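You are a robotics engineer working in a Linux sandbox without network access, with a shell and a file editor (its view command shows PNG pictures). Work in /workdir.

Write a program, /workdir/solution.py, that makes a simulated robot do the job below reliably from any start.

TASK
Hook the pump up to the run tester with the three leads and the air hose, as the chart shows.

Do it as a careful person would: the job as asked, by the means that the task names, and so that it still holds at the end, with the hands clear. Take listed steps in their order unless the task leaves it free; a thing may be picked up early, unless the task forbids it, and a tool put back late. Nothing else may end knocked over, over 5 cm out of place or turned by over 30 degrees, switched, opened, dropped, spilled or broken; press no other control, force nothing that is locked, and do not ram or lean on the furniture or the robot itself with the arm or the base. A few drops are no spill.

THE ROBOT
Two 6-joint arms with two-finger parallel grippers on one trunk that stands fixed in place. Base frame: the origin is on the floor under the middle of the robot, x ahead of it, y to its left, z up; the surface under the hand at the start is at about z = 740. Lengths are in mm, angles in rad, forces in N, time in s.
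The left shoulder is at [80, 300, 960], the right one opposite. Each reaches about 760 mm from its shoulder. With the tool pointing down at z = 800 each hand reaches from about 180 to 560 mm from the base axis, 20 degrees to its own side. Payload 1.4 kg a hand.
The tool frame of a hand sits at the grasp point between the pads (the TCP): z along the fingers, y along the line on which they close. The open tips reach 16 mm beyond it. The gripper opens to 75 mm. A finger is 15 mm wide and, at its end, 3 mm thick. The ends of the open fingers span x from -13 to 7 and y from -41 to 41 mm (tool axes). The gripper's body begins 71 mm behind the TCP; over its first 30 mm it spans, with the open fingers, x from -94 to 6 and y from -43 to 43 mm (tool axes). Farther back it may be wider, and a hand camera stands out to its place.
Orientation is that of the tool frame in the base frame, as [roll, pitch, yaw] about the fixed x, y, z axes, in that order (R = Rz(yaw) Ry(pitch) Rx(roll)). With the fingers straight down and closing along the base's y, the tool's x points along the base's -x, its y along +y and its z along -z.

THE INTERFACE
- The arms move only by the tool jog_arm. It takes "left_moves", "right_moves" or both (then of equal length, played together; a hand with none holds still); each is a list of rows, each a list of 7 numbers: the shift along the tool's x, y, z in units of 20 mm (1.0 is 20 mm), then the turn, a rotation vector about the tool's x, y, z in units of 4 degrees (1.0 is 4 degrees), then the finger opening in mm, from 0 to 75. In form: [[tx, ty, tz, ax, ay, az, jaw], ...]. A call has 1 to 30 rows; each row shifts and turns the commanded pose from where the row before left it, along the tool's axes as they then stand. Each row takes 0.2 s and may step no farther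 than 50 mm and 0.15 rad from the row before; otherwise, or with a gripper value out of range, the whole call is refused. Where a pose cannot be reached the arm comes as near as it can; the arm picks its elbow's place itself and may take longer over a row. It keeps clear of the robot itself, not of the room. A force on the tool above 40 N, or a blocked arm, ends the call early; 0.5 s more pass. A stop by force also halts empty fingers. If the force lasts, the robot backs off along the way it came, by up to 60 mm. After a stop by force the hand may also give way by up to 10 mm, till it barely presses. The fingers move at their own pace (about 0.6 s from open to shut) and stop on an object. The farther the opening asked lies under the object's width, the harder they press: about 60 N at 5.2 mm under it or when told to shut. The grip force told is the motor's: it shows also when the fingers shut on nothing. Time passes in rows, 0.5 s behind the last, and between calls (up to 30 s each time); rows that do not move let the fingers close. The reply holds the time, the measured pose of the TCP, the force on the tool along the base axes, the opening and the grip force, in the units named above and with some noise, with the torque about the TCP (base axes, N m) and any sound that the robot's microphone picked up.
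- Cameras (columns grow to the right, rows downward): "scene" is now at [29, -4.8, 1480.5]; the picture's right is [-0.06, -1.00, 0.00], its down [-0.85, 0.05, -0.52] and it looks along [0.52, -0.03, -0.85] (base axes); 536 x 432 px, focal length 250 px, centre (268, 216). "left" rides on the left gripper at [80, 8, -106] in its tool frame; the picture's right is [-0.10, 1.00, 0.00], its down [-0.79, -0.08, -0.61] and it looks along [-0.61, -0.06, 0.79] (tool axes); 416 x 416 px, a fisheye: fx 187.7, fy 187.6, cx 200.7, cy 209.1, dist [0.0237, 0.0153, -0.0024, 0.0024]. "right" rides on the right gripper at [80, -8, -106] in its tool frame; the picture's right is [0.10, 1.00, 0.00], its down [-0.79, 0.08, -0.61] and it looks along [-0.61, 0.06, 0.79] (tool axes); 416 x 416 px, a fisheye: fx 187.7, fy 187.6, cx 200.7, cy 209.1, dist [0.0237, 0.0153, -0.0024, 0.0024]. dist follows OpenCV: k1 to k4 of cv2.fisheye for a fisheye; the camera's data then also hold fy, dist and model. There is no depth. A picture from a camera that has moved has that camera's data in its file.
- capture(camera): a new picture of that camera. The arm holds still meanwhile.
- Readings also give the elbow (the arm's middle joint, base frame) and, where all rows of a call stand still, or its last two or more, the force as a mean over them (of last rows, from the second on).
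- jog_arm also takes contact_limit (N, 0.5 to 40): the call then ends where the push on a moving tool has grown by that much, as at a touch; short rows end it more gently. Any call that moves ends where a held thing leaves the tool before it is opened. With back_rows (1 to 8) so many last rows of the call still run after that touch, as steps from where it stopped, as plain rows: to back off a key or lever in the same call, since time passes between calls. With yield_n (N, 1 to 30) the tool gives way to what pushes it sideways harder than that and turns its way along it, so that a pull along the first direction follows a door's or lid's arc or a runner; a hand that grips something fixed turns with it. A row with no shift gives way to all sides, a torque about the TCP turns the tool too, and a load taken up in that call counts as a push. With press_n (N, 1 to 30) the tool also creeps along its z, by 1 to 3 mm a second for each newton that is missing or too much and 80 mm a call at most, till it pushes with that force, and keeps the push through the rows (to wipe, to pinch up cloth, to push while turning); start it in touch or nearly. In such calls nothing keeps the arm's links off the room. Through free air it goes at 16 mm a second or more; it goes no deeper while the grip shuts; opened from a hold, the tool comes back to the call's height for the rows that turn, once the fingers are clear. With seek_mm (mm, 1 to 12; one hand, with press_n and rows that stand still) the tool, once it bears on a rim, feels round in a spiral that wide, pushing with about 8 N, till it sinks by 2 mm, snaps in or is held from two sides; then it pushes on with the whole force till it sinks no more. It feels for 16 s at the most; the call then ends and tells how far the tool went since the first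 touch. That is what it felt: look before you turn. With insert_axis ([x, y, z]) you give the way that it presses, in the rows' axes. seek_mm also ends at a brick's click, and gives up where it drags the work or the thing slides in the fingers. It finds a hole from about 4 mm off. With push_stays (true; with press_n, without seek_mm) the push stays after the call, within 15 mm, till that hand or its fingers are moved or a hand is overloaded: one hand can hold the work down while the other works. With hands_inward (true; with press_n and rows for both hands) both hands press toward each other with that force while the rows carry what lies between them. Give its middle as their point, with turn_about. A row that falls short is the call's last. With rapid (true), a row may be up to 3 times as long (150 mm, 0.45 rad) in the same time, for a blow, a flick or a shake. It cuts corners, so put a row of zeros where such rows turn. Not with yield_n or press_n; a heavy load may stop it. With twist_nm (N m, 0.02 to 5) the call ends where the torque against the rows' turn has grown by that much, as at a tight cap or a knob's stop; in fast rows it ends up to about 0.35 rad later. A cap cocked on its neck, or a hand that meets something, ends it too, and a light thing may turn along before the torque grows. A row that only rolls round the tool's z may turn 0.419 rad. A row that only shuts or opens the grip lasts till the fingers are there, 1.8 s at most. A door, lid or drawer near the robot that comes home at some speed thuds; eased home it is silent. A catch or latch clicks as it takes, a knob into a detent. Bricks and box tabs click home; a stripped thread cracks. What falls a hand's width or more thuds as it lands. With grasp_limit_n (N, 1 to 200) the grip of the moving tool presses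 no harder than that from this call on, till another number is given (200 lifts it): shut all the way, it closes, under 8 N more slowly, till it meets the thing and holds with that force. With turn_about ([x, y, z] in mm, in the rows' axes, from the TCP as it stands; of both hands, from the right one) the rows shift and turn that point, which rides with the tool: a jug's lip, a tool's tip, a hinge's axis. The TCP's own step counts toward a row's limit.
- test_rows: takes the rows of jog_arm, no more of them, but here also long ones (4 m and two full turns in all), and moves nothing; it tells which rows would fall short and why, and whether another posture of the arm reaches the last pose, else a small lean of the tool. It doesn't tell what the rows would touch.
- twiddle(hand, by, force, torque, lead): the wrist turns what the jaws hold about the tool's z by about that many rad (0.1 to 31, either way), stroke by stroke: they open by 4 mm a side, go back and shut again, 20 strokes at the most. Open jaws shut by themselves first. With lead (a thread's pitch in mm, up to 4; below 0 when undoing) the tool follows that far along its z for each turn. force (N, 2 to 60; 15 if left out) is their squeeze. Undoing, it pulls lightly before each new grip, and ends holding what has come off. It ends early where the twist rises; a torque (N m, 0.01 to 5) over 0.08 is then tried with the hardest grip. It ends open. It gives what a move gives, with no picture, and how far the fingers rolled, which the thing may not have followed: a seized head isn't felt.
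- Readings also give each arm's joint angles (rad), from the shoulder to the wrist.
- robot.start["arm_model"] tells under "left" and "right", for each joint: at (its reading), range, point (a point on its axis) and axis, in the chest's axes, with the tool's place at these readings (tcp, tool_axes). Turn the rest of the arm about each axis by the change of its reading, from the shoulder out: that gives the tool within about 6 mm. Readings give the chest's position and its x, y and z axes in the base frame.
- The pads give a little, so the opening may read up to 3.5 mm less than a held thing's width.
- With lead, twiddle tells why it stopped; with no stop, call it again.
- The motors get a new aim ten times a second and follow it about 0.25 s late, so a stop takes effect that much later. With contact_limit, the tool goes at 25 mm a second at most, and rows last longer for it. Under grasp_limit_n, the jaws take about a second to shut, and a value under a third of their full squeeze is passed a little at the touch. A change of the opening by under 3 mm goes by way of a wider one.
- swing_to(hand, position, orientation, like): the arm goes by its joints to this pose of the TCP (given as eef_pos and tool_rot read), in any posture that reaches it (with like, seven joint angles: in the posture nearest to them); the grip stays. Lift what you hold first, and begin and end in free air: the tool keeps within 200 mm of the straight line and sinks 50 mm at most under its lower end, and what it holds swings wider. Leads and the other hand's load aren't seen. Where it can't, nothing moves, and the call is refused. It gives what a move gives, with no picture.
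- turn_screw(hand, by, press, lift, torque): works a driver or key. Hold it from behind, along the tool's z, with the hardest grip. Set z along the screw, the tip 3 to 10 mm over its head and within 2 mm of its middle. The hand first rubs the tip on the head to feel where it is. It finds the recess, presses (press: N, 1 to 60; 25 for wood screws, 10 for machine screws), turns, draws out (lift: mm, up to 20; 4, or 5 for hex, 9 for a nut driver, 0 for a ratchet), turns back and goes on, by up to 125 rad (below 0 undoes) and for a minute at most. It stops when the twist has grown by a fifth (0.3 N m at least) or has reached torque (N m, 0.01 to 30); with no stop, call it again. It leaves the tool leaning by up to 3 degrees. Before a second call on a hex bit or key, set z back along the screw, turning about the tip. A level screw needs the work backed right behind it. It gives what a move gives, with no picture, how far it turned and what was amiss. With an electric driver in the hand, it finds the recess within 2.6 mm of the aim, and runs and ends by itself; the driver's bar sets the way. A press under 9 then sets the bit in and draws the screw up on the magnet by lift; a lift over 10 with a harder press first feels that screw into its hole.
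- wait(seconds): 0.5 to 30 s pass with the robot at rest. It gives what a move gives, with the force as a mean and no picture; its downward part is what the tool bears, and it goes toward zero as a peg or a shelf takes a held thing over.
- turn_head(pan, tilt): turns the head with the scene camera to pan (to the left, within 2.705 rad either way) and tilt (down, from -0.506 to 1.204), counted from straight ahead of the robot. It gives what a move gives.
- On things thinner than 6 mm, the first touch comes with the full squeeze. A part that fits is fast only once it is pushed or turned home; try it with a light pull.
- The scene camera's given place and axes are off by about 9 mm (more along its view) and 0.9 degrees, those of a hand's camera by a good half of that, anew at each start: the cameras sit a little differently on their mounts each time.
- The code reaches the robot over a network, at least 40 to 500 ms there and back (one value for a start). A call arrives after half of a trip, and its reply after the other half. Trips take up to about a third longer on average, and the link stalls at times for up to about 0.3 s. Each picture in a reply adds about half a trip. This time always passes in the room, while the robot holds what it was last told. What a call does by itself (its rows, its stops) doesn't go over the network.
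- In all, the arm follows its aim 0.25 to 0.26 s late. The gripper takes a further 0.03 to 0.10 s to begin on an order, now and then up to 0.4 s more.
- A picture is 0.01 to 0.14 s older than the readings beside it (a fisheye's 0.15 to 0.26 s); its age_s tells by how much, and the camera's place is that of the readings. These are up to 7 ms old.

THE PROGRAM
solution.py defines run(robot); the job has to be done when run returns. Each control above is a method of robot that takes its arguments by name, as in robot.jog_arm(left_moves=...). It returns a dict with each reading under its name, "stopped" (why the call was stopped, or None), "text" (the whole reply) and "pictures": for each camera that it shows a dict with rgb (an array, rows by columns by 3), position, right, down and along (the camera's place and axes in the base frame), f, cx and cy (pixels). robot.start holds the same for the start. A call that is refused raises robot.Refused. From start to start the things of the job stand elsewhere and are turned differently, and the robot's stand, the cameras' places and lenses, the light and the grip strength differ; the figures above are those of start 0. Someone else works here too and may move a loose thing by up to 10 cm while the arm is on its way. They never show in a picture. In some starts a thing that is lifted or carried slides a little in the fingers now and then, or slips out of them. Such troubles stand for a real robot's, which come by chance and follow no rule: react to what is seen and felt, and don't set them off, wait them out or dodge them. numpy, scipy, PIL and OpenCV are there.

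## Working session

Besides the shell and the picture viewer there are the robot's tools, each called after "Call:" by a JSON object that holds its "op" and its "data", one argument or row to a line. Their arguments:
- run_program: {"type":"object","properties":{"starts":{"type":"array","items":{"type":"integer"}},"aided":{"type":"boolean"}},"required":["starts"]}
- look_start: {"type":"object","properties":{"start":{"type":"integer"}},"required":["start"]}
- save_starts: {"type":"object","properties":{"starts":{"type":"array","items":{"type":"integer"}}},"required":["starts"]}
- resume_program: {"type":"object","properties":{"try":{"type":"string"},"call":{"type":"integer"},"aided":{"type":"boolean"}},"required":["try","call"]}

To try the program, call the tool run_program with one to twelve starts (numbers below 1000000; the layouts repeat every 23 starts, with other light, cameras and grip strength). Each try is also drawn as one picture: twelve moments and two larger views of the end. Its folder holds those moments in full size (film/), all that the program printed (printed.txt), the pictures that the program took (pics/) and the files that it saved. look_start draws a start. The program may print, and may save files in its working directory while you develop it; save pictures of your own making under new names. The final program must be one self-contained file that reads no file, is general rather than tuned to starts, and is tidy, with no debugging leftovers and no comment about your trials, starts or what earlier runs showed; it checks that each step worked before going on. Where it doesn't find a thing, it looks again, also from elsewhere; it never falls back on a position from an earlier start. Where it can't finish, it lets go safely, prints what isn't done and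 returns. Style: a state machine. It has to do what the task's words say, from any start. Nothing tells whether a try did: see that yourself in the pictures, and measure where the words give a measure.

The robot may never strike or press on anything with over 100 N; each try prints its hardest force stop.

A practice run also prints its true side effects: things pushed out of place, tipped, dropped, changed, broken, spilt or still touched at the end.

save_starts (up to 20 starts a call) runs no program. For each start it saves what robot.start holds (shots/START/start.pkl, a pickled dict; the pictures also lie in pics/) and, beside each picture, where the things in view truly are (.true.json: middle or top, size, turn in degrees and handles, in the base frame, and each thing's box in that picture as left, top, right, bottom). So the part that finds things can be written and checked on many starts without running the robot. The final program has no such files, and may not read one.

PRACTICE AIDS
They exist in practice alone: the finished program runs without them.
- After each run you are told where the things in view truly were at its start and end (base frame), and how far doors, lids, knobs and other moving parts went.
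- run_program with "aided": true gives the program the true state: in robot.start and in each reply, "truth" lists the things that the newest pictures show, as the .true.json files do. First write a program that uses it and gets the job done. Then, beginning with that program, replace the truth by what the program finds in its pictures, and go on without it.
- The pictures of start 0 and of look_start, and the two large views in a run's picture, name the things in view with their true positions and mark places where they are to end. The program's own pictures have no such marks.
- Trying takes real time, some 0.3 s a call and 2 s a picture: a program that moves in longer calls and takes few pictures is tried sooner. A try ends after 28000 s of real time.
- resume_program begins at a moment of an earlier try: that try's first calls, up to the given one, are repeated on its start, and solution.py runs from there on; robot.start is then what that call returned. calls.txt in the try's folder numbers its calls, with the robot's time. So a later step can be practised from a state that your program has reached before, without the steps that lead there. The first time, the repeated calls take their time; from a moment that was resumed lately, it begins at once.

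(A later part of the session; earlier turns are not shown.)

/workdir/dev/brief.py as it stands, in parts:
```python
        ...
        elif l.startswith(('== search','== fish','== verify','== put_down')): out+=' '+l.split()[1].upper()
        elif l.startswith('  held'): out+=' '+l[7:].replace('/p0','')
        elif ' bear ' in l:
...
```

```bash
cd /workdir; sed -i "s/elif l.startswith('  held'): out+=' '+l\[7:\].replace('\/p0','')/elif l.startswith('  held'): out+='' if l.endswith('\/p0') else ' '+l[7:]/" dev/brief.py; python3 dev/brief.py 024_start0 024_start2 024_start3 024_start5 024_start6 024_start9 024_start10 024_start11
```

```text
##### 024_start0
#54 purp plug L-3 (606,253,-62)>Z2 o11 OK12
#78 purp move L43 (552,240,27) l0>(394,-35,30) !! pick: the fingers came down on something
#87 purp move L87 (552,241,27) l0>(394,-35,30) o11
#104 purp plug R-6 (369,-42,27)>START o11 OK12
#127 hose plug R-10 (343,-151,87)>FLOW o14 OK15
#150 hose plug R-0 (390,-156,82)>OUT o14 OK15
#172 red plug L-5 (338,108,-111)>U1 o10 OK15
#197 red move L39 (380,94,-114) l0>(394,35,60) o11
#215 red plug R-7 (393,32,99)>LINE o11 z5.0/p20 miss0(-14,-1,-10) OK12
#247 blue plug R-8 (362,-245,80)>NEUTRAL o11 OK12
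#270 blue plug R2 (319,-237,71)>U2 o11 OK12
#294 VERIFY !! All eight plugs are home. !! real 1489 t 746 calls 301 pics 57 plugged [2, 2, 2, 2] setbacks [0, 0, 1, 0] rounds 12
##### 024_start2
#58 blue move L87 (503,-95,111) l-49>(394,0,60) o11
#74 blue plug R-7 (382,-3,80)>NEUTRAL o11 OK12
#98 blue move R39 (459,-105,48)>(478,-35,-30) o11
#114 blue plug L-5 (491,-28,-1)>U2 o11 OK12
#138 red plug L-6 (363,143,-101)>U1 o11 OK12
#162 red move L40 (407,136,-99) l25>(422,70,30) o11
#180 red plug R-6 (432,46,-18)>LINE o10 OK12
#203 purp plug L-4 (435,217,-92)>Z2 o11 OK12
#227 purp plug L3 (492,225,-36)>START o11 OK12
#250 hose plug R-8 (347,-113,103)>FLOW o14 OK15
#273 hose plug R2 (389,-105,91)>OUT o14 miss9(-9,-1,-6) miss9(-9,-1,-3) OK15
#311 VERIFY !! All eight plugs are home. !! real 1490 t 802 calls 319 pics 59 plugged [2, 2, 2, 2] setbacks [0, 0, 0, 0] rounds 12
##### 024_start3
#58 purp move R37 (428,101,-100) l-25>(394,35,-60) o11
#74 purp plug L-4 (397,35,-75)>Z2 o11 OK12
#98 purp pull L115 (377,171,152) l-25>(394,-70,152) o2 !! lay_down: the arm fell short PUT_DOWN
#116 purp pull L138 (406,19,158) l-25>(310,175,158) o2 !! lay_down: the arm fell short PUT_DOWN
#133 purp pull L147 (370,120,148) l0>(338,210,148) o3 !! lay_down: the arm fell short PUT_DOWN
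#151 hose move R73 (503,-226,54)>(450,-70,60) o14
#168 hose plug R-8 (487,-192,-8)>FLOW o14 OK22
#195 hose plug R2 (448,-84,59)>OUT o14 OK12
#218 red plug L-6 (396,250,-82)>U1 o11 OK12
#240 red move L41 (461,273,-7) l25>(422,70,30) o11
#255 red plug R-6 (428,64,16)>LINE o10 OK12
#277 purp pull L270 (382,155,139) l-25>(366,280,139) o2 !! lay_down: the arm fell short PUT_DOWN
#295 purp pull L223 (403,215,112) l-25>(478,280,112) o2
#312 purp pull L595 (333,-163,155) l-25>(450,245,155) !! pick: the fingers came down on something
#322 purp pull L640 (322,-149,140) l-25>(478,280,140) !! pick: the fingers came down on something
#333 purp !! inspect: no way to grasp the purple lead purple (491,83,-90) L
#340 blue plug R-7 (379,-130,101)>NEUTRAL o11 OK12
#363 blue move R44 (331,-147,118) l0>(394,-175,-60) o11
#381 blue plug L-5 (398,-182,-65)>U2 o11 OK12
#405 SEARCH FISH pull L149 (447,251,118) l-25>(478,280,118) !! pick: the fingers shut to 0.4 mm
#432 SEARCH FISH pull L45 (488,259,102) l-20>(338,245,102) o2
#462 purp plug L109 (471,149,-33)>START !! pick: the fingers shut to 3.0 mm
#476 purp pull L171 (418,221,117) l-25>(310,210,117) o2 <pop>
#493 VERIFY !! verify: the purple lead has come out of Z2
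#500 purp pull L94 (464,197,136) l-49>(338,105,136) o1
#516 purp plug R40 (441,131,16)>START o11 OK15
#542 purp plug L-4 (359,28,-68)>Z2 o11 OK15
#566 VERIFY !! All eight plugs are home. !! real 2747 t 1480 calls 573 pics 102 plugged [2, 2, 2, 2] setbacks [0, 0, 9, 0] rounds 28
##### 024_start5
#56 blue pull R259 (499,-199,98) l20>(282,-105,98) !! pick: the fingers shut to 0.0 mm
#69 blue pull R304 (499,-202,99) l20>(282,-105,99) !! pick: the fingers shut to 0.1 mm
#83 blue pull L150 (485,-70,95) l-49>(366,70,95) o1
#100 blue !! inspect: no plug of the blue lead lies here blue (526,-22,78) L
#111 purp plug L-8 (480,376,-56)>Z2 o11 OK12
#134 purp plug L-1 (450,352,6)>START o11 OK12
#157 red plug L-10 (399,253,-82)>U1 o11 OK12
#179 red plug L0 (355,244,-82)>LINE o11 OK9
#202 hose plug R-1 (341,-24,118)>FLOW o13 OK15
#227 hose pull R117 (398,-62,108) l0>(394,-175,108) o4
#243 hose move R39 (354,-86,141) l0>(422,-70,-60) o14
#263 hose plug L-4 (413,-65,-88)>OUT o14 miss0(-8,3,1) miss0(-11,4,-6) miss0(-12,4,-5) miss0(-12,1,-8) miss0(-3,2,4) miss0(-11,3,-7) !! withdraw: the plug does not go home aside(394,-175,-60)
#357 SEARCH hose pull L131 (331,-89,178) l0>(338,35,178) o4
#386 hose plug L20 (432,7,-33)>OUT o14 !! bring: the arm fell short aside(394,-175,-60) !! lay_down: the arm fell short PUT_DOWN
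#406 hose plug L76 (269,-42,-132)>OUT !! pick: the fingers shut to 5.2 mm
#421 hose pull R127 (329,64,54) l0>(338,-210,54) o4
#438 hose !! inspect: no plug of the air hose lies here hose (431,-190,38) R
#443 hose plug L19 (423,-165,12)>OUT !! pick: the fingers came down on something
#455 hose move R61 (413,-164,12) l0>(394,-105,-30) o14
#471 hose plug L19 (390,-108,-32)>OUT o14 OK22
#498 blue plug R0 (461,-134,-57)>NEUTRAL !! pick: the fingers came down on something
#513 blue pull R94 (371,11,112) l0>(366,-105,112) o2
#530 blue move R39 (463,-136,-54) l0>(422,-175,-60) o11
#548 blue plug L-9 (312,-139,-80)>U2 o11 OK15
#574 blue move R92 (423,-178,-101) l0>(394,-35,-30) o11
#590 blue plug R-3 (384,-33,9)>NEUTRAL o11 miss9(-10,0,-6) OK12 !! time cap !! real 3401 t 1723 calls 621 pics 97 plugged [2, 2, 2, 2] setbacks [0, 4, 0, 6] rounds 26
##### 024_start6
#58 purp move L99 (441,217,-86) l20>(422,70,30) o11
#77 purp pull R117 (363,65,24) l0>(282,140,24) o2
#100 purp move L39 (348,156,6) l25>(422,315,-30) o11
#115 purp pull L113 (383,335,6) l0>(422,455,6) o2
#130 purp pull L120 (345,295,51) l0>(422,455,51) o2
#148 purp pull L171 (374,395,84) l0>(310,455,84) o2
#164 purp move L132 (455,224,-41)>(478,350,-30) o11
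#181 purp plug L-6 (481,353,-47)>Z2 o11 OK12
#205 purp plug L1 (521,487,20)>START o11 OK12
#228 red plug L-8 (431,257,-53)>U1 o11 OK12
#252 red plug L2 (405,174,-52)>LINE o11 OK12
#274 hose plug R19 (336,-82,105)>FLOW o13 OK15
#299 hose plug R143 (381,-72,90)>OUT o13 !! measure: the plug sits too far askew aside(394,70,60)
#321 hose plug R70 (393,59,81)>OUT o14 miss0(0,-13,-20) miss0(-10,-4,-12) miss0(-10,-6,-17) miss0(0,-2,0) miss0(1,-2,3) miss0(-9,-5,-12) !! withdraw: the plug does not go home aside(478,-315,30)
#409 hose plug R29 (434,-286,27)>OUT o14 OK15
#433 blue move R43 (338,-166,114) l25>(450,-280,30) o11
#449 blue plug R-5 (443,-284,0)>NEUTRAL o11 OK12
#472 blue move R62 (283,-177,127) l0>(394,-210,-60) o11
#488 blue pull L146 (339,-230,96) l-49>(310,0,96) o2
#507 blue pull R110 (311,-52,91) l0>(338,-245,91) o2
#523 blue plug L-7 (376,-177,0)>U2 o11 OK15
#547 VERIFY !! All eight plugs are home. !! real 3047 t 1528 calls 554 pics 85 plugged [2, 2, 2, 2] setbacks [0, 0, 0, 2] rounds 22
##### 024_start9
 !! calibrate: the arm fell short !! Not done: the red lead is not in U1. !! Not done: the red lead is not in LINE. !! Not done: the blue lead is not in U2. !! Not done: the blue lead is not in NEUTRAL. !! Not done: the purple lead is not in Z2. !! Not done: the purple lead is not in START. !! Not done: the air hose is not in OUT. !! Not done: the air hose is not in FLOW. !! real 230 t 118 calls 57 pics 24 plugged [0, 0, 0, 0] setbacks [1, 0, 0, 0] rounds 0
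##### 024_start10
#58 purp move L73 (476,126,-110) l-20>(394,70,-60) o12
#74 purp move L34 (396,79,-102) l0>(394,0,-60) o11
#91 purp plug L-6 (389,0,-65)>Z2 o11 OK12
#115 purp plug L1 (439,128,-44)>START o0 <left the tool> !! bring: stopped in row 2 (left hand): the held thing left the
#129 purp plug L46 (447,124,-47)>START o10 OK12
#152 blue plug R-5 (455,-88,62)>NEUTRAL o11 OK12
#176 blue pull R237 (388,-224,47) l0>(450,-315,47) !! pick: the fingers shut to 0.1 mm
#190 blue pull R272 (389,-223,48) l0>(450,-315,48) !! pick: the fingers shut to 0.1 mm
#204 blue pull R362 (390,-218,51) l0>(422,-315,51) !! pick: the fingers shut to 0.3 mm
#218 blue pull R347 (379,-231,35) l0>(450,-315,35) o2
#235 blue !! inspect: no way to grasp the blue lead blue (478,-109,69) L
#245 blue move R73 (454,-237,117) l0>(394,-35,-30) !! pick: the fingers shut to 6.0 mm
#260 blue !! inspect: no plug of the blue lead lies here blue (626,-280,-92) R
#266 hose plug R-5 (349,-96,113)>FLOW o14 OK18
#291 hose plug R3 (405,-83,90)>OUT o14 miss9(-11,-2,-2) miss9(-11,-2,-4) miss9(-11,2,-4) miss9(-11,-2,-6) OK15
#343 red move L42 (343,263,-125) l0>(394,245,60) o11
#364 red plug L60 (391,246,54)>U1 o12 OK12
#387 red move L50 (298,300,142) l20>(422,280,60) o11
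#402 red plug L10 (413,284,77)>LINE o11 OK12
#435 blue !! inspect: no plug of the blue lead lies here blue (443,-263,-99) R
#440 blue !! inspect: no plug of the blue lead lies here blue (448,-223,85) R
#447 SEARCH blue pull R257 (479,-289,83) l20>(478,-315,83) o2
#475 blue !! inspect: no way to grasp the blue lead blue (470,-131,90) R
#481 SEARCH FISH pull R171 (431,-292,48) l0>(478,-315,48) o2
#510 blue !! inspect: no way to grasp the blue lead blue (469,-130,96) R
#516 blue !! inspect: no way to grasp the blue lead blue (475,-198,100) R
#525 SEARCH FISH !! fish: no way to grasp the blue lead
#545 SEARCH FISH pull R191 (510,-302,80) l20>(478,-315,80) o2
#575 blue !! inspect: no way to grasp the blue lead blue (470,-140,93) R
#581 blue !! inspect: no way to grasp the blue lead blue (475,-198,58) R
#590 !! Not done: the blue lead is not in U2. !! real 2661 t 1539 calls 592 pics 127 plugged [2, 1, 2, 2] setbacks [0, 14, 1, 0] rounds 31
##### 024_start11
#58 blue plug R-4 (441,-105,95)>NEUTRAL o11 OK12
#82 blue pull R240 (455,-225,39) l25>(450,105,39) o3
#99 blue pull L134 (525,78,15)>(422,140,15) o2
#117 blue plug L-8 (481,159,25)>U2 o10 OK12
#141 purp move L40 (404,255,-120) l-20>(394,385,0) o11
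#158 purp plug L-6 (389,381,10)>Z2 o12 OK15
#180 purp pull L128 (429,321,117) l-20>(478,455,117) o2
#198 purp plug L-0 (520,367,-72)>START o11 OK12
#221 red plug L-3 (393,137,-55)>U1 o11 OK12
#243 red plug L89 (430,164,-56)>LINE o11 OK12
#265 hose plug R-5 (356,-47,97)>FLOW o14 OK15
#289 hose move R42 (399,-39,93) l0>(394,35,0) o14
#304 hose move L38 (388,45,55) l25>(450,-70,0) o14
#319 hose plug L-6 (453,-58,16)>OUT o14 OK12
#343 VERIFY !! All eight plugs are home. !! real 1618 t 863 calls 350 pics 63 plugged [2, 2, 2, 2] setbacks [0, 0, 0, 0] rounds 15
```

```bash
cd /workdir; python3 dev/brief.py 024_start7 024_start8 024_start13 024_start19; tail -25 runs/024_start9/out.txt | grep -v 'Not done' | cut -c1-400
```

```text
##### 024_start7
#58 purp move L83 (481,328,-125) l20>(422,245,60) o11
#76 purp plug L-7 (424,347,85)>Z2 o11 OK12
#101 purp plug L32 (453,242,31)>START o11 !! measure: the plug sits too far askew aside(478,0,-30)
#120 purp plug R-2 (485,5,-26)>START o12 z3.8/p20 OK15
#148 hose pull R114 (491,-189,105) l20>(310,-175,105) o5
#166 hose pull R95 (481,-137,56)>(366,-175,56) o4
#183 hose plug R-5 (407,-112,56)>FLOW o14 OK15
#206 hose move R35 (330,-77,73) l0>(394,-35,0) o14
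#222 hose plug L-6 (395,-22,22)>OUT o14 OK15
#244 red plug L7 (350,200,-102)>U1 o11 OK12
#265 red move L41 (305,209,-105) l0>(394,210,-60) o11
#281 red plug L1 (393,213,-64)>LINE o11 OK12
#304 blue plug R-4 (314,-72,56)>NEUTRAL o11 OK12
#326 blue move R44 (266,-45,61) l0>(450,-245,-60) o11
#342 blue !! inspect: no plug of the blue lead lies here blue (449,-245,-87) R
#356 SEARCH FISH pull R138 (341,-215,46) l0>(338,-35,46) o2
#384 blue plug L-8 (434,-151,-75)>U2 o11 miss0(-10,2,-6) miss0(-11,1,-4) miss0(-9,4,-5) miss0(-11,-2,-3) miss0(-0,2,4) miss0(-8,0,-7) !! withdraw: the plug does not go home aside(394,-175,-60)
#467 blue plug L17 (398,-177,-70)>U2 o11 miss0(-13,2,-5) miss0(-1,1,3) miss0(-1,2,3) miss0(-12,-1,-6) miss0(-1,2,3) miss0(-11,1,-7) !! withdraw: the plug does not go home aside(394,245,-60)
#550 blue plug L42 (379,284,-57)>U2 o11 OK12
#572 VERIFY !! All eight plugs are home. !! real 2862 t 1400 calls 579 pics 96 plugged [2, 2, 2, 2] setbacks [0, 3, 1, 0] rounds 20
##### 024_start8
#57 purp plug L4 (380,234,-91)>Z2 o11 OK12
#79 purp plug L1 (440,237,-38)>START o11 OK12
#103 hose plug R16 (344,-100,118)>FLOW <leant> <leant> <leant> <blocked> <leant> <leant> !! pick: the fingers came down on something
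#115 hose move R44 (343,-99,120) l25>(422,35,30) o14
#133 hose plug R-7 (421,-67,36)>FLOW o14 miss0(-18,3,-10) miss0(-18,1,-9) miss0(-19,2,-10) miss0(-19,-1,-9) miss0(-19,0,-8) miss0(-19,0,-11) !! withdraw: the plug does not go home aside(394,-210,60) !! lay_down: the arm fell short PUT_DOWN
#188 red plug L-7 (375,79,-64)>U1 o11 OK12
#212 red plug L2 (415,97,-64)>LINE o11 OK12
#236 blue move R39 (263,-160,125) l25>(394,-175,60) o11
#251 blue plug R-6 (385,-169,56)>NEUTRAL o11 OK12
#274 blue move R45 (209,-217,145) l20>(394,-140,-60) o11
#290 blue plug L-6 (390,-127,-79)>U2 o11 miss0(-9,4,-7) z-2.8/p22 z4.2/p-16 miss0(-14,4,-6) miss0(-13,5,-6) miss0(-12,2,-6) miss0(-12,4,-4) miss0(-12,4,-7) !! withdraw: the plug does not go home aside(394,-210,-60)
#388 blue plug L109 (400,-205,-76)>U2 o11 OK12
#414 hose plug R3 (363,-51,38)>OUT o14 miss9(-11,-1,-6) miss9(-11,-1,-1) miss9(-11,2,-2) miss9(-10,-2,-4) miss9(-11,-2,-2) miss5(-10,0,-7) !! withdraw: the plug does not go home aside(394,-280,-60)
#477 hose !! inspect: no plug of the air hose lies here hose (403,-291,-62) L
#491 hose move R41 (326,-220,-22) l25>(394,-175,-60) o14
#507 hose plug L-4 (405,-181,-25)>OUT o13 OK15
#535 hose move L78 (301,-142,-97) l25>(394,245,60) o14
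#553 hose !! inspect: no plug of the air hose lies here hose (464,133,-13) L
#558 SEARCH hose !! inspect: no plug of the air hose lies here hose (147,-39,87) R
#568 hose !! inspect: the arm fell short hose (405,214,57) R !! get_clear: the arm does not reach
#572 SEARCH hose !! inspect: no plug of the air hose lies here hose (152,66,-91) R
#585 SEARCH hose !! inspect: no plug of the air hose lies here hose (152,65,-93) R
#597 SEARCH hose !! inspect: no plug of the air hose lies here hose (154,65,-91) R
#609 SEARCH hose !! inspect: no plug of the air hose lies here hose (158,64,-91) R
#621 SEARCH hose !! inspect: no plug of the air hose lies here hose (156,65,-92) R !! time cap !! real 3434 t 1718 calls 633 pics 114 plugged [2, 2, 2, 1] setbacks [0, 1, 0, 14] rounds 25
##### 024_start13
#54 purp pull L110 (568,574,54) l25>(282,420,54) o0
#68 purp plug L-9 (567,422,-50)>Z2 o11 OK12
#91 purp plug L42 (350,328,-44)>START o11 OK15
#114 hose plug R17 (507,-124,91)>FLOW o13 miss0(-14,1,-8) OK15
#143 hose plug L10 (492,-171,-54)>OUT !! pick: the fingers came down on something
#156 hose move R31 (482,-159,-53) l0>(450,-245,-60) o14
#172 hose !! inspect: no plug of the air hose lies here hose (446,-255,-63) L
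#186 hose !! inspect: no plug of the air hose lies here hose (409,-173,111) R
#199 hose !! inspect: no plug of the air hose lies here hose (409,-172,111) R
#212 hose !! inspect: no plug of the air hose lies here hose (425,-98,176) R
#218 hose !! inspect: no plug of the air hose lies here hose (409,-173,112) R
#233 red move L34 (355,278,-95) l25>(422,315,-30) o11
#249 red plug L-9 (423,314,-30)>U1 o11 OK15
#272 red move L43 (310,280,-94) l25>(394,350,-30) o11
#287 red plug L-1 (397,346,-24)>LINE o12 OK12
#310 blue plug R-2 (417,-101,81)>NEUTRAL o11 OK15
#334 blue move R44 (376,-92,63) l0>(394,0,0) o11
#352 blue plug L-10 (388,-3,-10)>U2 o11 OK15
#374 hose plug L-4 (442,-160,-75)>OUT o14 miss0(1,3,1) miss0(2,1,0) miss0(2,2,0) miss0(-10,-0,-5) miss0(2,1,0) miss0(3,2,-0) !! withdraw: the plug does not go home aside(394,-210,-60)
#471 hose plug L18 (381,-178,-53)>OUT o14 OK15
#497 VERIFY !! All eight plugs are home. !! real 2726 t 1428 calls 504 pics 93 plugged [2, 2, 2, 2] setbacks [0, 0, 0, 7] rounds 21
##### 024_start19
#58 purp move R105 (496,66,-98) l-25>(394,0,-60) o11
#77 purp plug L-5 (380,7,-74)>Z2 o10 OK12
#101 purp plug L2 (443,74,-75)>START o11 z-1.8/p10 miss9(-12,0,-5) miss9(-12,-0,-2) miss9(-12,1,-3) miss9(-13,-3,-4) miss9(-12,-0,-2) miss0(-5,2,-6) !! withdraw: the plug does not go home aside(478,0,30)
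#173 purp plug R-4 (486,0,59)>START o11 OK12
#196 hose pull R151 (468,-233,99) l0>(310,-35,99) o5
#213 hose pull R122 (430,-162,15) l25>(450,70,15) o5
#231 hose pull L128 (470,77,38) l20>(394,-70,38) !! pick: the fingers came down on something
#242 hose pull L125 (340,20,122) l0>(310,315,122) o4
#259 hose pull R160 (399,94,150) l0>(310,140,150) !! pick: the fingers came down on something
#269 hose pull R163 (329,107,169) l0>(282,-175,169) o5
#286 blue move R37 (378,-78,125) l0>(394,-35,0) o11
#303 blue plug R-7 (384,-22,45)>NEUTRAL o11 miss0(-2,-1,-6) miss0(-2,-0,-5) OK15
#350 blue move R38 (341,-100,105) l0>(394,-35,0) o11
#366 blue plug L-5 (393,-29,-14)>U2 o11 OK15
#392 red move L41 (368,83,-130) l25>(450,245,-60) o11
#409 red plug L-6 (454,247,-60)>U1 o11 OK15
#433 red move L50 (319,-27,-90) l0>(394,280,60) o11
#451 red !! inspect: no plug of the red lead lies here red (390,286,84) R
#465 SEARCH FISH pull L18 (291,153,158) l0>(366,70,158) o2
#495 red plug R-5 (401,211,105)>LINE !! pick: the fingers came down on something
#507 red move L35 (397,207,98) l20>(394,280,60) o11
#525 red !! inspect: no plug of the red lead lies here red (388,283,80) R
#540 hose plug R-8 (468,-155,-14)>FLOW o14 miss0(-2,-1,-1) OK22
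#576 hose plug R2 (298,6,83)>OUT o14 OK15
#599 SEARCH FISH pull L64 (352,93,25) l0>(338,280,25) o2
#630 red move L66 (380,296,127) l-25>(394,175,60) o11
#645 red plug R124 (383,176,92)>LINE o11 OK18
#671 VERIFY !! All eight plugs are home. !! real 3216 t 1722 calls 678 pics 118 plugged [2, 2, 2, 2] setbacks [3, 0, 1, 2] rounds 28
== find_panels #0 t=0 real=0 red lead
== calibrate #5 t=10 real=18 red lead
calibrate: the arm fell short
== give_up #55 t=111 real=219 red lead
real 230 t 118 calls 57 pics 24 plugged [0, 0, 0, 0] setbacks [1, 0, 0, 0] rounds 0
```

```bash
cd /workdir; ls; wc -l src/*.py; cat src/a_head.py src/b_geom.py
```

```text
dev
pics
runs
shots
solution.py
src
start0
v
   16 src/a_head.py
  171 src/b_geom.py
   83 src/c_panel.py
  202 src/d_plugs.py
  274 src/e_arm.py
  157 src/f_plan.py
  437 src/g_job.py
   72 src/y_faces.py
    4 src/z_run.py
 1416 total
"""Hook a pump up to a run tester with three leads and an air hose.

Poses are 4 x 4 matrices in the base frame (mm).  A plug's frame lies at its
shoulder, a socket's at its mouth; both have x along the way in and z up.
"""
import base64
import re
from dataclasses import dataclass, field
from itertools import product

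import cv2
import numpy as np
from scipy.optimize import least_squares
from scipy.spatial.transform import Rotation

TABLE = 740.0


# ---------------------------------------------------------------- geometry

def shift(x=0.0, y=0.0, z=0.0):
    pose = np.eye(4)
    pose[:3, 3] = x, y, z
    return pose


def turn(x=0.0, y=0.0, z=0.0):
    """The pose that turns by this rotation vector, in degrees."""
    pose = np.eye(4)
    pose[:3, :3] = Rotation.from_rotvec([x, y, z], degrees=True).as_matrix()
    return pose


def rotvec(pose):
    return Rotation.from_matrix(pose[..., :3, :3]).as_rotvec(degrees=True)


def inv(pose):
    return np.linalg.inv(pose)


def carry(pose, points):
    return np.asarray(points, float) @ np.swapaxes(pose[..., :3, :3], -1, -2) + (
        pose[..., None, :3, 3] if pose.ndim > 2 else pose[:3, 3])


def from_axes(axes, place):
    left, _, right = np.linalg.svd(np.array(axes, float).T)
    pose = shift(*place)
    pose[:3, :3] = left @ right
    return pose


def heading(pose):
    return np.degrees(np.arctan2(pose[1, 0], pose[0, 0]))


def distance(a, b):
    return np.linalg.norm(a[:3, 3] - b[:3, 3])


def hand(lean=0.0, roll=0.0):
    """Tool axes for fingers that lean toward x, rolled about x, camera behind."""
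    return turn(x=roll) @ turn(y=-lean) @ np.diag([-1.0, 1.0, -1.0, 1.0])


def line(a, b, step, least=0):
    """Poses on the straight way from a (left out) to b, at most step apart."""
    spin = rotvec(inv(a) @ b)
    count = int(max(distance(a, b) / step, np.linalg.norm(spin) / 6, least)) + 1
    return np.array([shift(*(b - a)[:3, 3] * part) @ a @ turn(*spin * part)
                     for part in np.arange(1, count + 1) / count])


def apart(poses, pose):
    """The distance of each pose from another one, seen from above."""
    return np.linalg.norm(poses[..., :2, 3] - pose[:2, 3], axis=-1)


def shaded(eyes, points, solids):
    """Whether a solid stands in each line of sight.  Solids are (frame, boxes)."""
    hit = False
    for frame, boxes in solids:
        start = carry(inv(frame), eyes)[..., None]
        ray = carry(inv(frame), points)[..., None] - start + 1e-9
        for box in np.reshape(boxes, (-1, 3, 2)):
            ends = (box - start) / ray
            hit = hit | (np.maximum(ends.min(-1).max(-1), 0) < np.minimum(ends.max(-1).min(-1), 1))
    return hit


class Chain:
    """Kinematics of one arm, for many postures at once."""
    JOINTS = [0, 1, 3, 4, 5, 6]

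    def __init__(self, model, chest):
        self.zero, self.limits, point, axis = (
            np.array(model[key], float)[self.JOINTS] for key in ('at', 'range', 'point', 'axis'))
        self.point = point + chest
        self.axis = axis / np.linalg.norm(axis, axis=1, keepdims=True)
        self.skew = np.cross(np.eye(3), self.axis[:, None])
        self.tool = from_axes(model['tool_axes'], np.add(model['tcp'], chest))

    def links(self, angles):
        """Tool poses, and a point on each joint's axis and that axis."""
        change = (np.atleast_2d(angles) - self.zero)[..., None, None]
        steps = np.tile(np.eye(4), (len(change), 6, 1, 1))
        steps[..., :3, :3] += np.sin(change) * self.skew + (1 - np.cos(change)) * (self.skew @ self.skew)
        steps[..., :3, 3] = self.point - (steps[..., :3, :3] @ self.point[..., None])[..., 0]
        for joint in range(1, 6):
            steps[:, joint] = steps[:, joint - 1] @ steps[:, joint]
        points = (steps[..., :3, :3] @ self.point[..., None])[..., 0] + steps[..., :3, 3]
        axes = (steps[..., :3, :3] @ self.axis[..., None])[..., 0]
        return steps[:, 5] @ self.tool, points, axes

    def forward(self, angles):
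        poses = self.links(angles)[0]
        return poses if np.ndim(angles) > 1 else poses[0]

    def solve(self, poses, seed=None):
        """Joint angles for each pose, and whether they reach it."""
        wrist = carry(poses, [[0, 0, -166]])[:, 0] - self.point[0]
        angles = np.tile([0.0, 0.6, 1.4, 0.5, 1.57, 0.0], (len(poses), 1))
        angles[:, 0] = np.arctan2(wrist[:, 1], wrist[:, 0]) * self.axis[0, 2]
        if seed is not None:
            angles[:] = seed
        miss = np.full(len(poses), np.inf)
        busy = np.arange(len(poses))
        for _ in range(30):
            tool, points, axes = self.links(angles[busy])
            goal = poses[busy]
            error = np.hstack([goal[:, :3, 3] - tool[:, :3, 3],
                               150 * np.radians(rotvec(goal[:, :3, :3] @ tool[:, :3, :3].transpose(0, 2, 1)))])
            miss[busy] = np.linalg.norm(error, axis=1)
            slope = np.concatenate([np.cross(axes, tool[:, None, :3, 3] - points), 150 * axes], 2)
            step = np.linalg.solve(slope @ slope.transpose(0, 2, 1) + 10 * np.eye(6), slope @ error[..., None])[..., 0]
            step /= np.maximum(1, np.abs(step).max(1, keepdims=True) / 0.5)
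            angles[busy] = np.clip(angles[busy] + step, self.limits[:, 0] - 0.15, self.limits[:, 1] + 0.15)
            busy = busy[miss[busy] > 0.02]
            if not len(busy):
                break
        return angles, miss < 0.5

    def room(self, angles):
        """How far the joint nearest to its stop is from it."""
        return np.minimum(angles - self.limits[:, 0], self.limits[:, 1] - angles).min(-1)


# ------------------------------------------------------------------ cameras

class View:
    """A picture with its lens and the camera's pose."""

    def __init__(self, picture):
        self.rgb = picture['rgb'].astype(np.float32)
        self.pose = from_axes([picture[key] for key in ('right', 'down', 'along')], picture['position'])
        self.focal = np.array([picture['f'], picture.get('fy', picture['f'])])
        self.centre = np.array([picture['cx'], picture['cy']])
        self.fisheye = picture.get('dist')
        self.free = np.ones(self.rgb.shape[:2], np.float32)

    def image_of(self, local):
        """Pixels of points given in the camera's axes."""
        if self.fisheye is None:
            return self.centre + self.focal * local[..., :2] / np.maximum(local[..., 2:], 1)
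        radius = np.linalg.norm(local[..., :2], axis=-1, keepdims=True) + 1e-9
        angle = np.arctan2(radius, local[..., 2:])
        bent = angle * np.polyval([*self.fisheye[::-1], 1], angle ** 2)
        return self.centre + self.focal * local[..., :2] * bent / radius

    def pixels(self, points):
        return self.image_of(carry(inv(self.pose), points))

    def sample(self, image, points, blend=cv2.INTER_LINEAR):
        """What an image of this view shows at a 2D array of points."""
        return cv2.remap(image, self.pixels(points).astype(np.float32), None, blend)

    def pixel_size(self, point):
        return np.linalg.norm(point - self.pose[:3, 3]) / self.focal[0]


def blur(image, sigma):
    return cv2.GaussianBlur(image, (0, 0), sigma) if sigma > 0.2 else image


def gray(rgb):
    return rgb @ np.array([0.3, 0.59, 0.11], np.float32)
```

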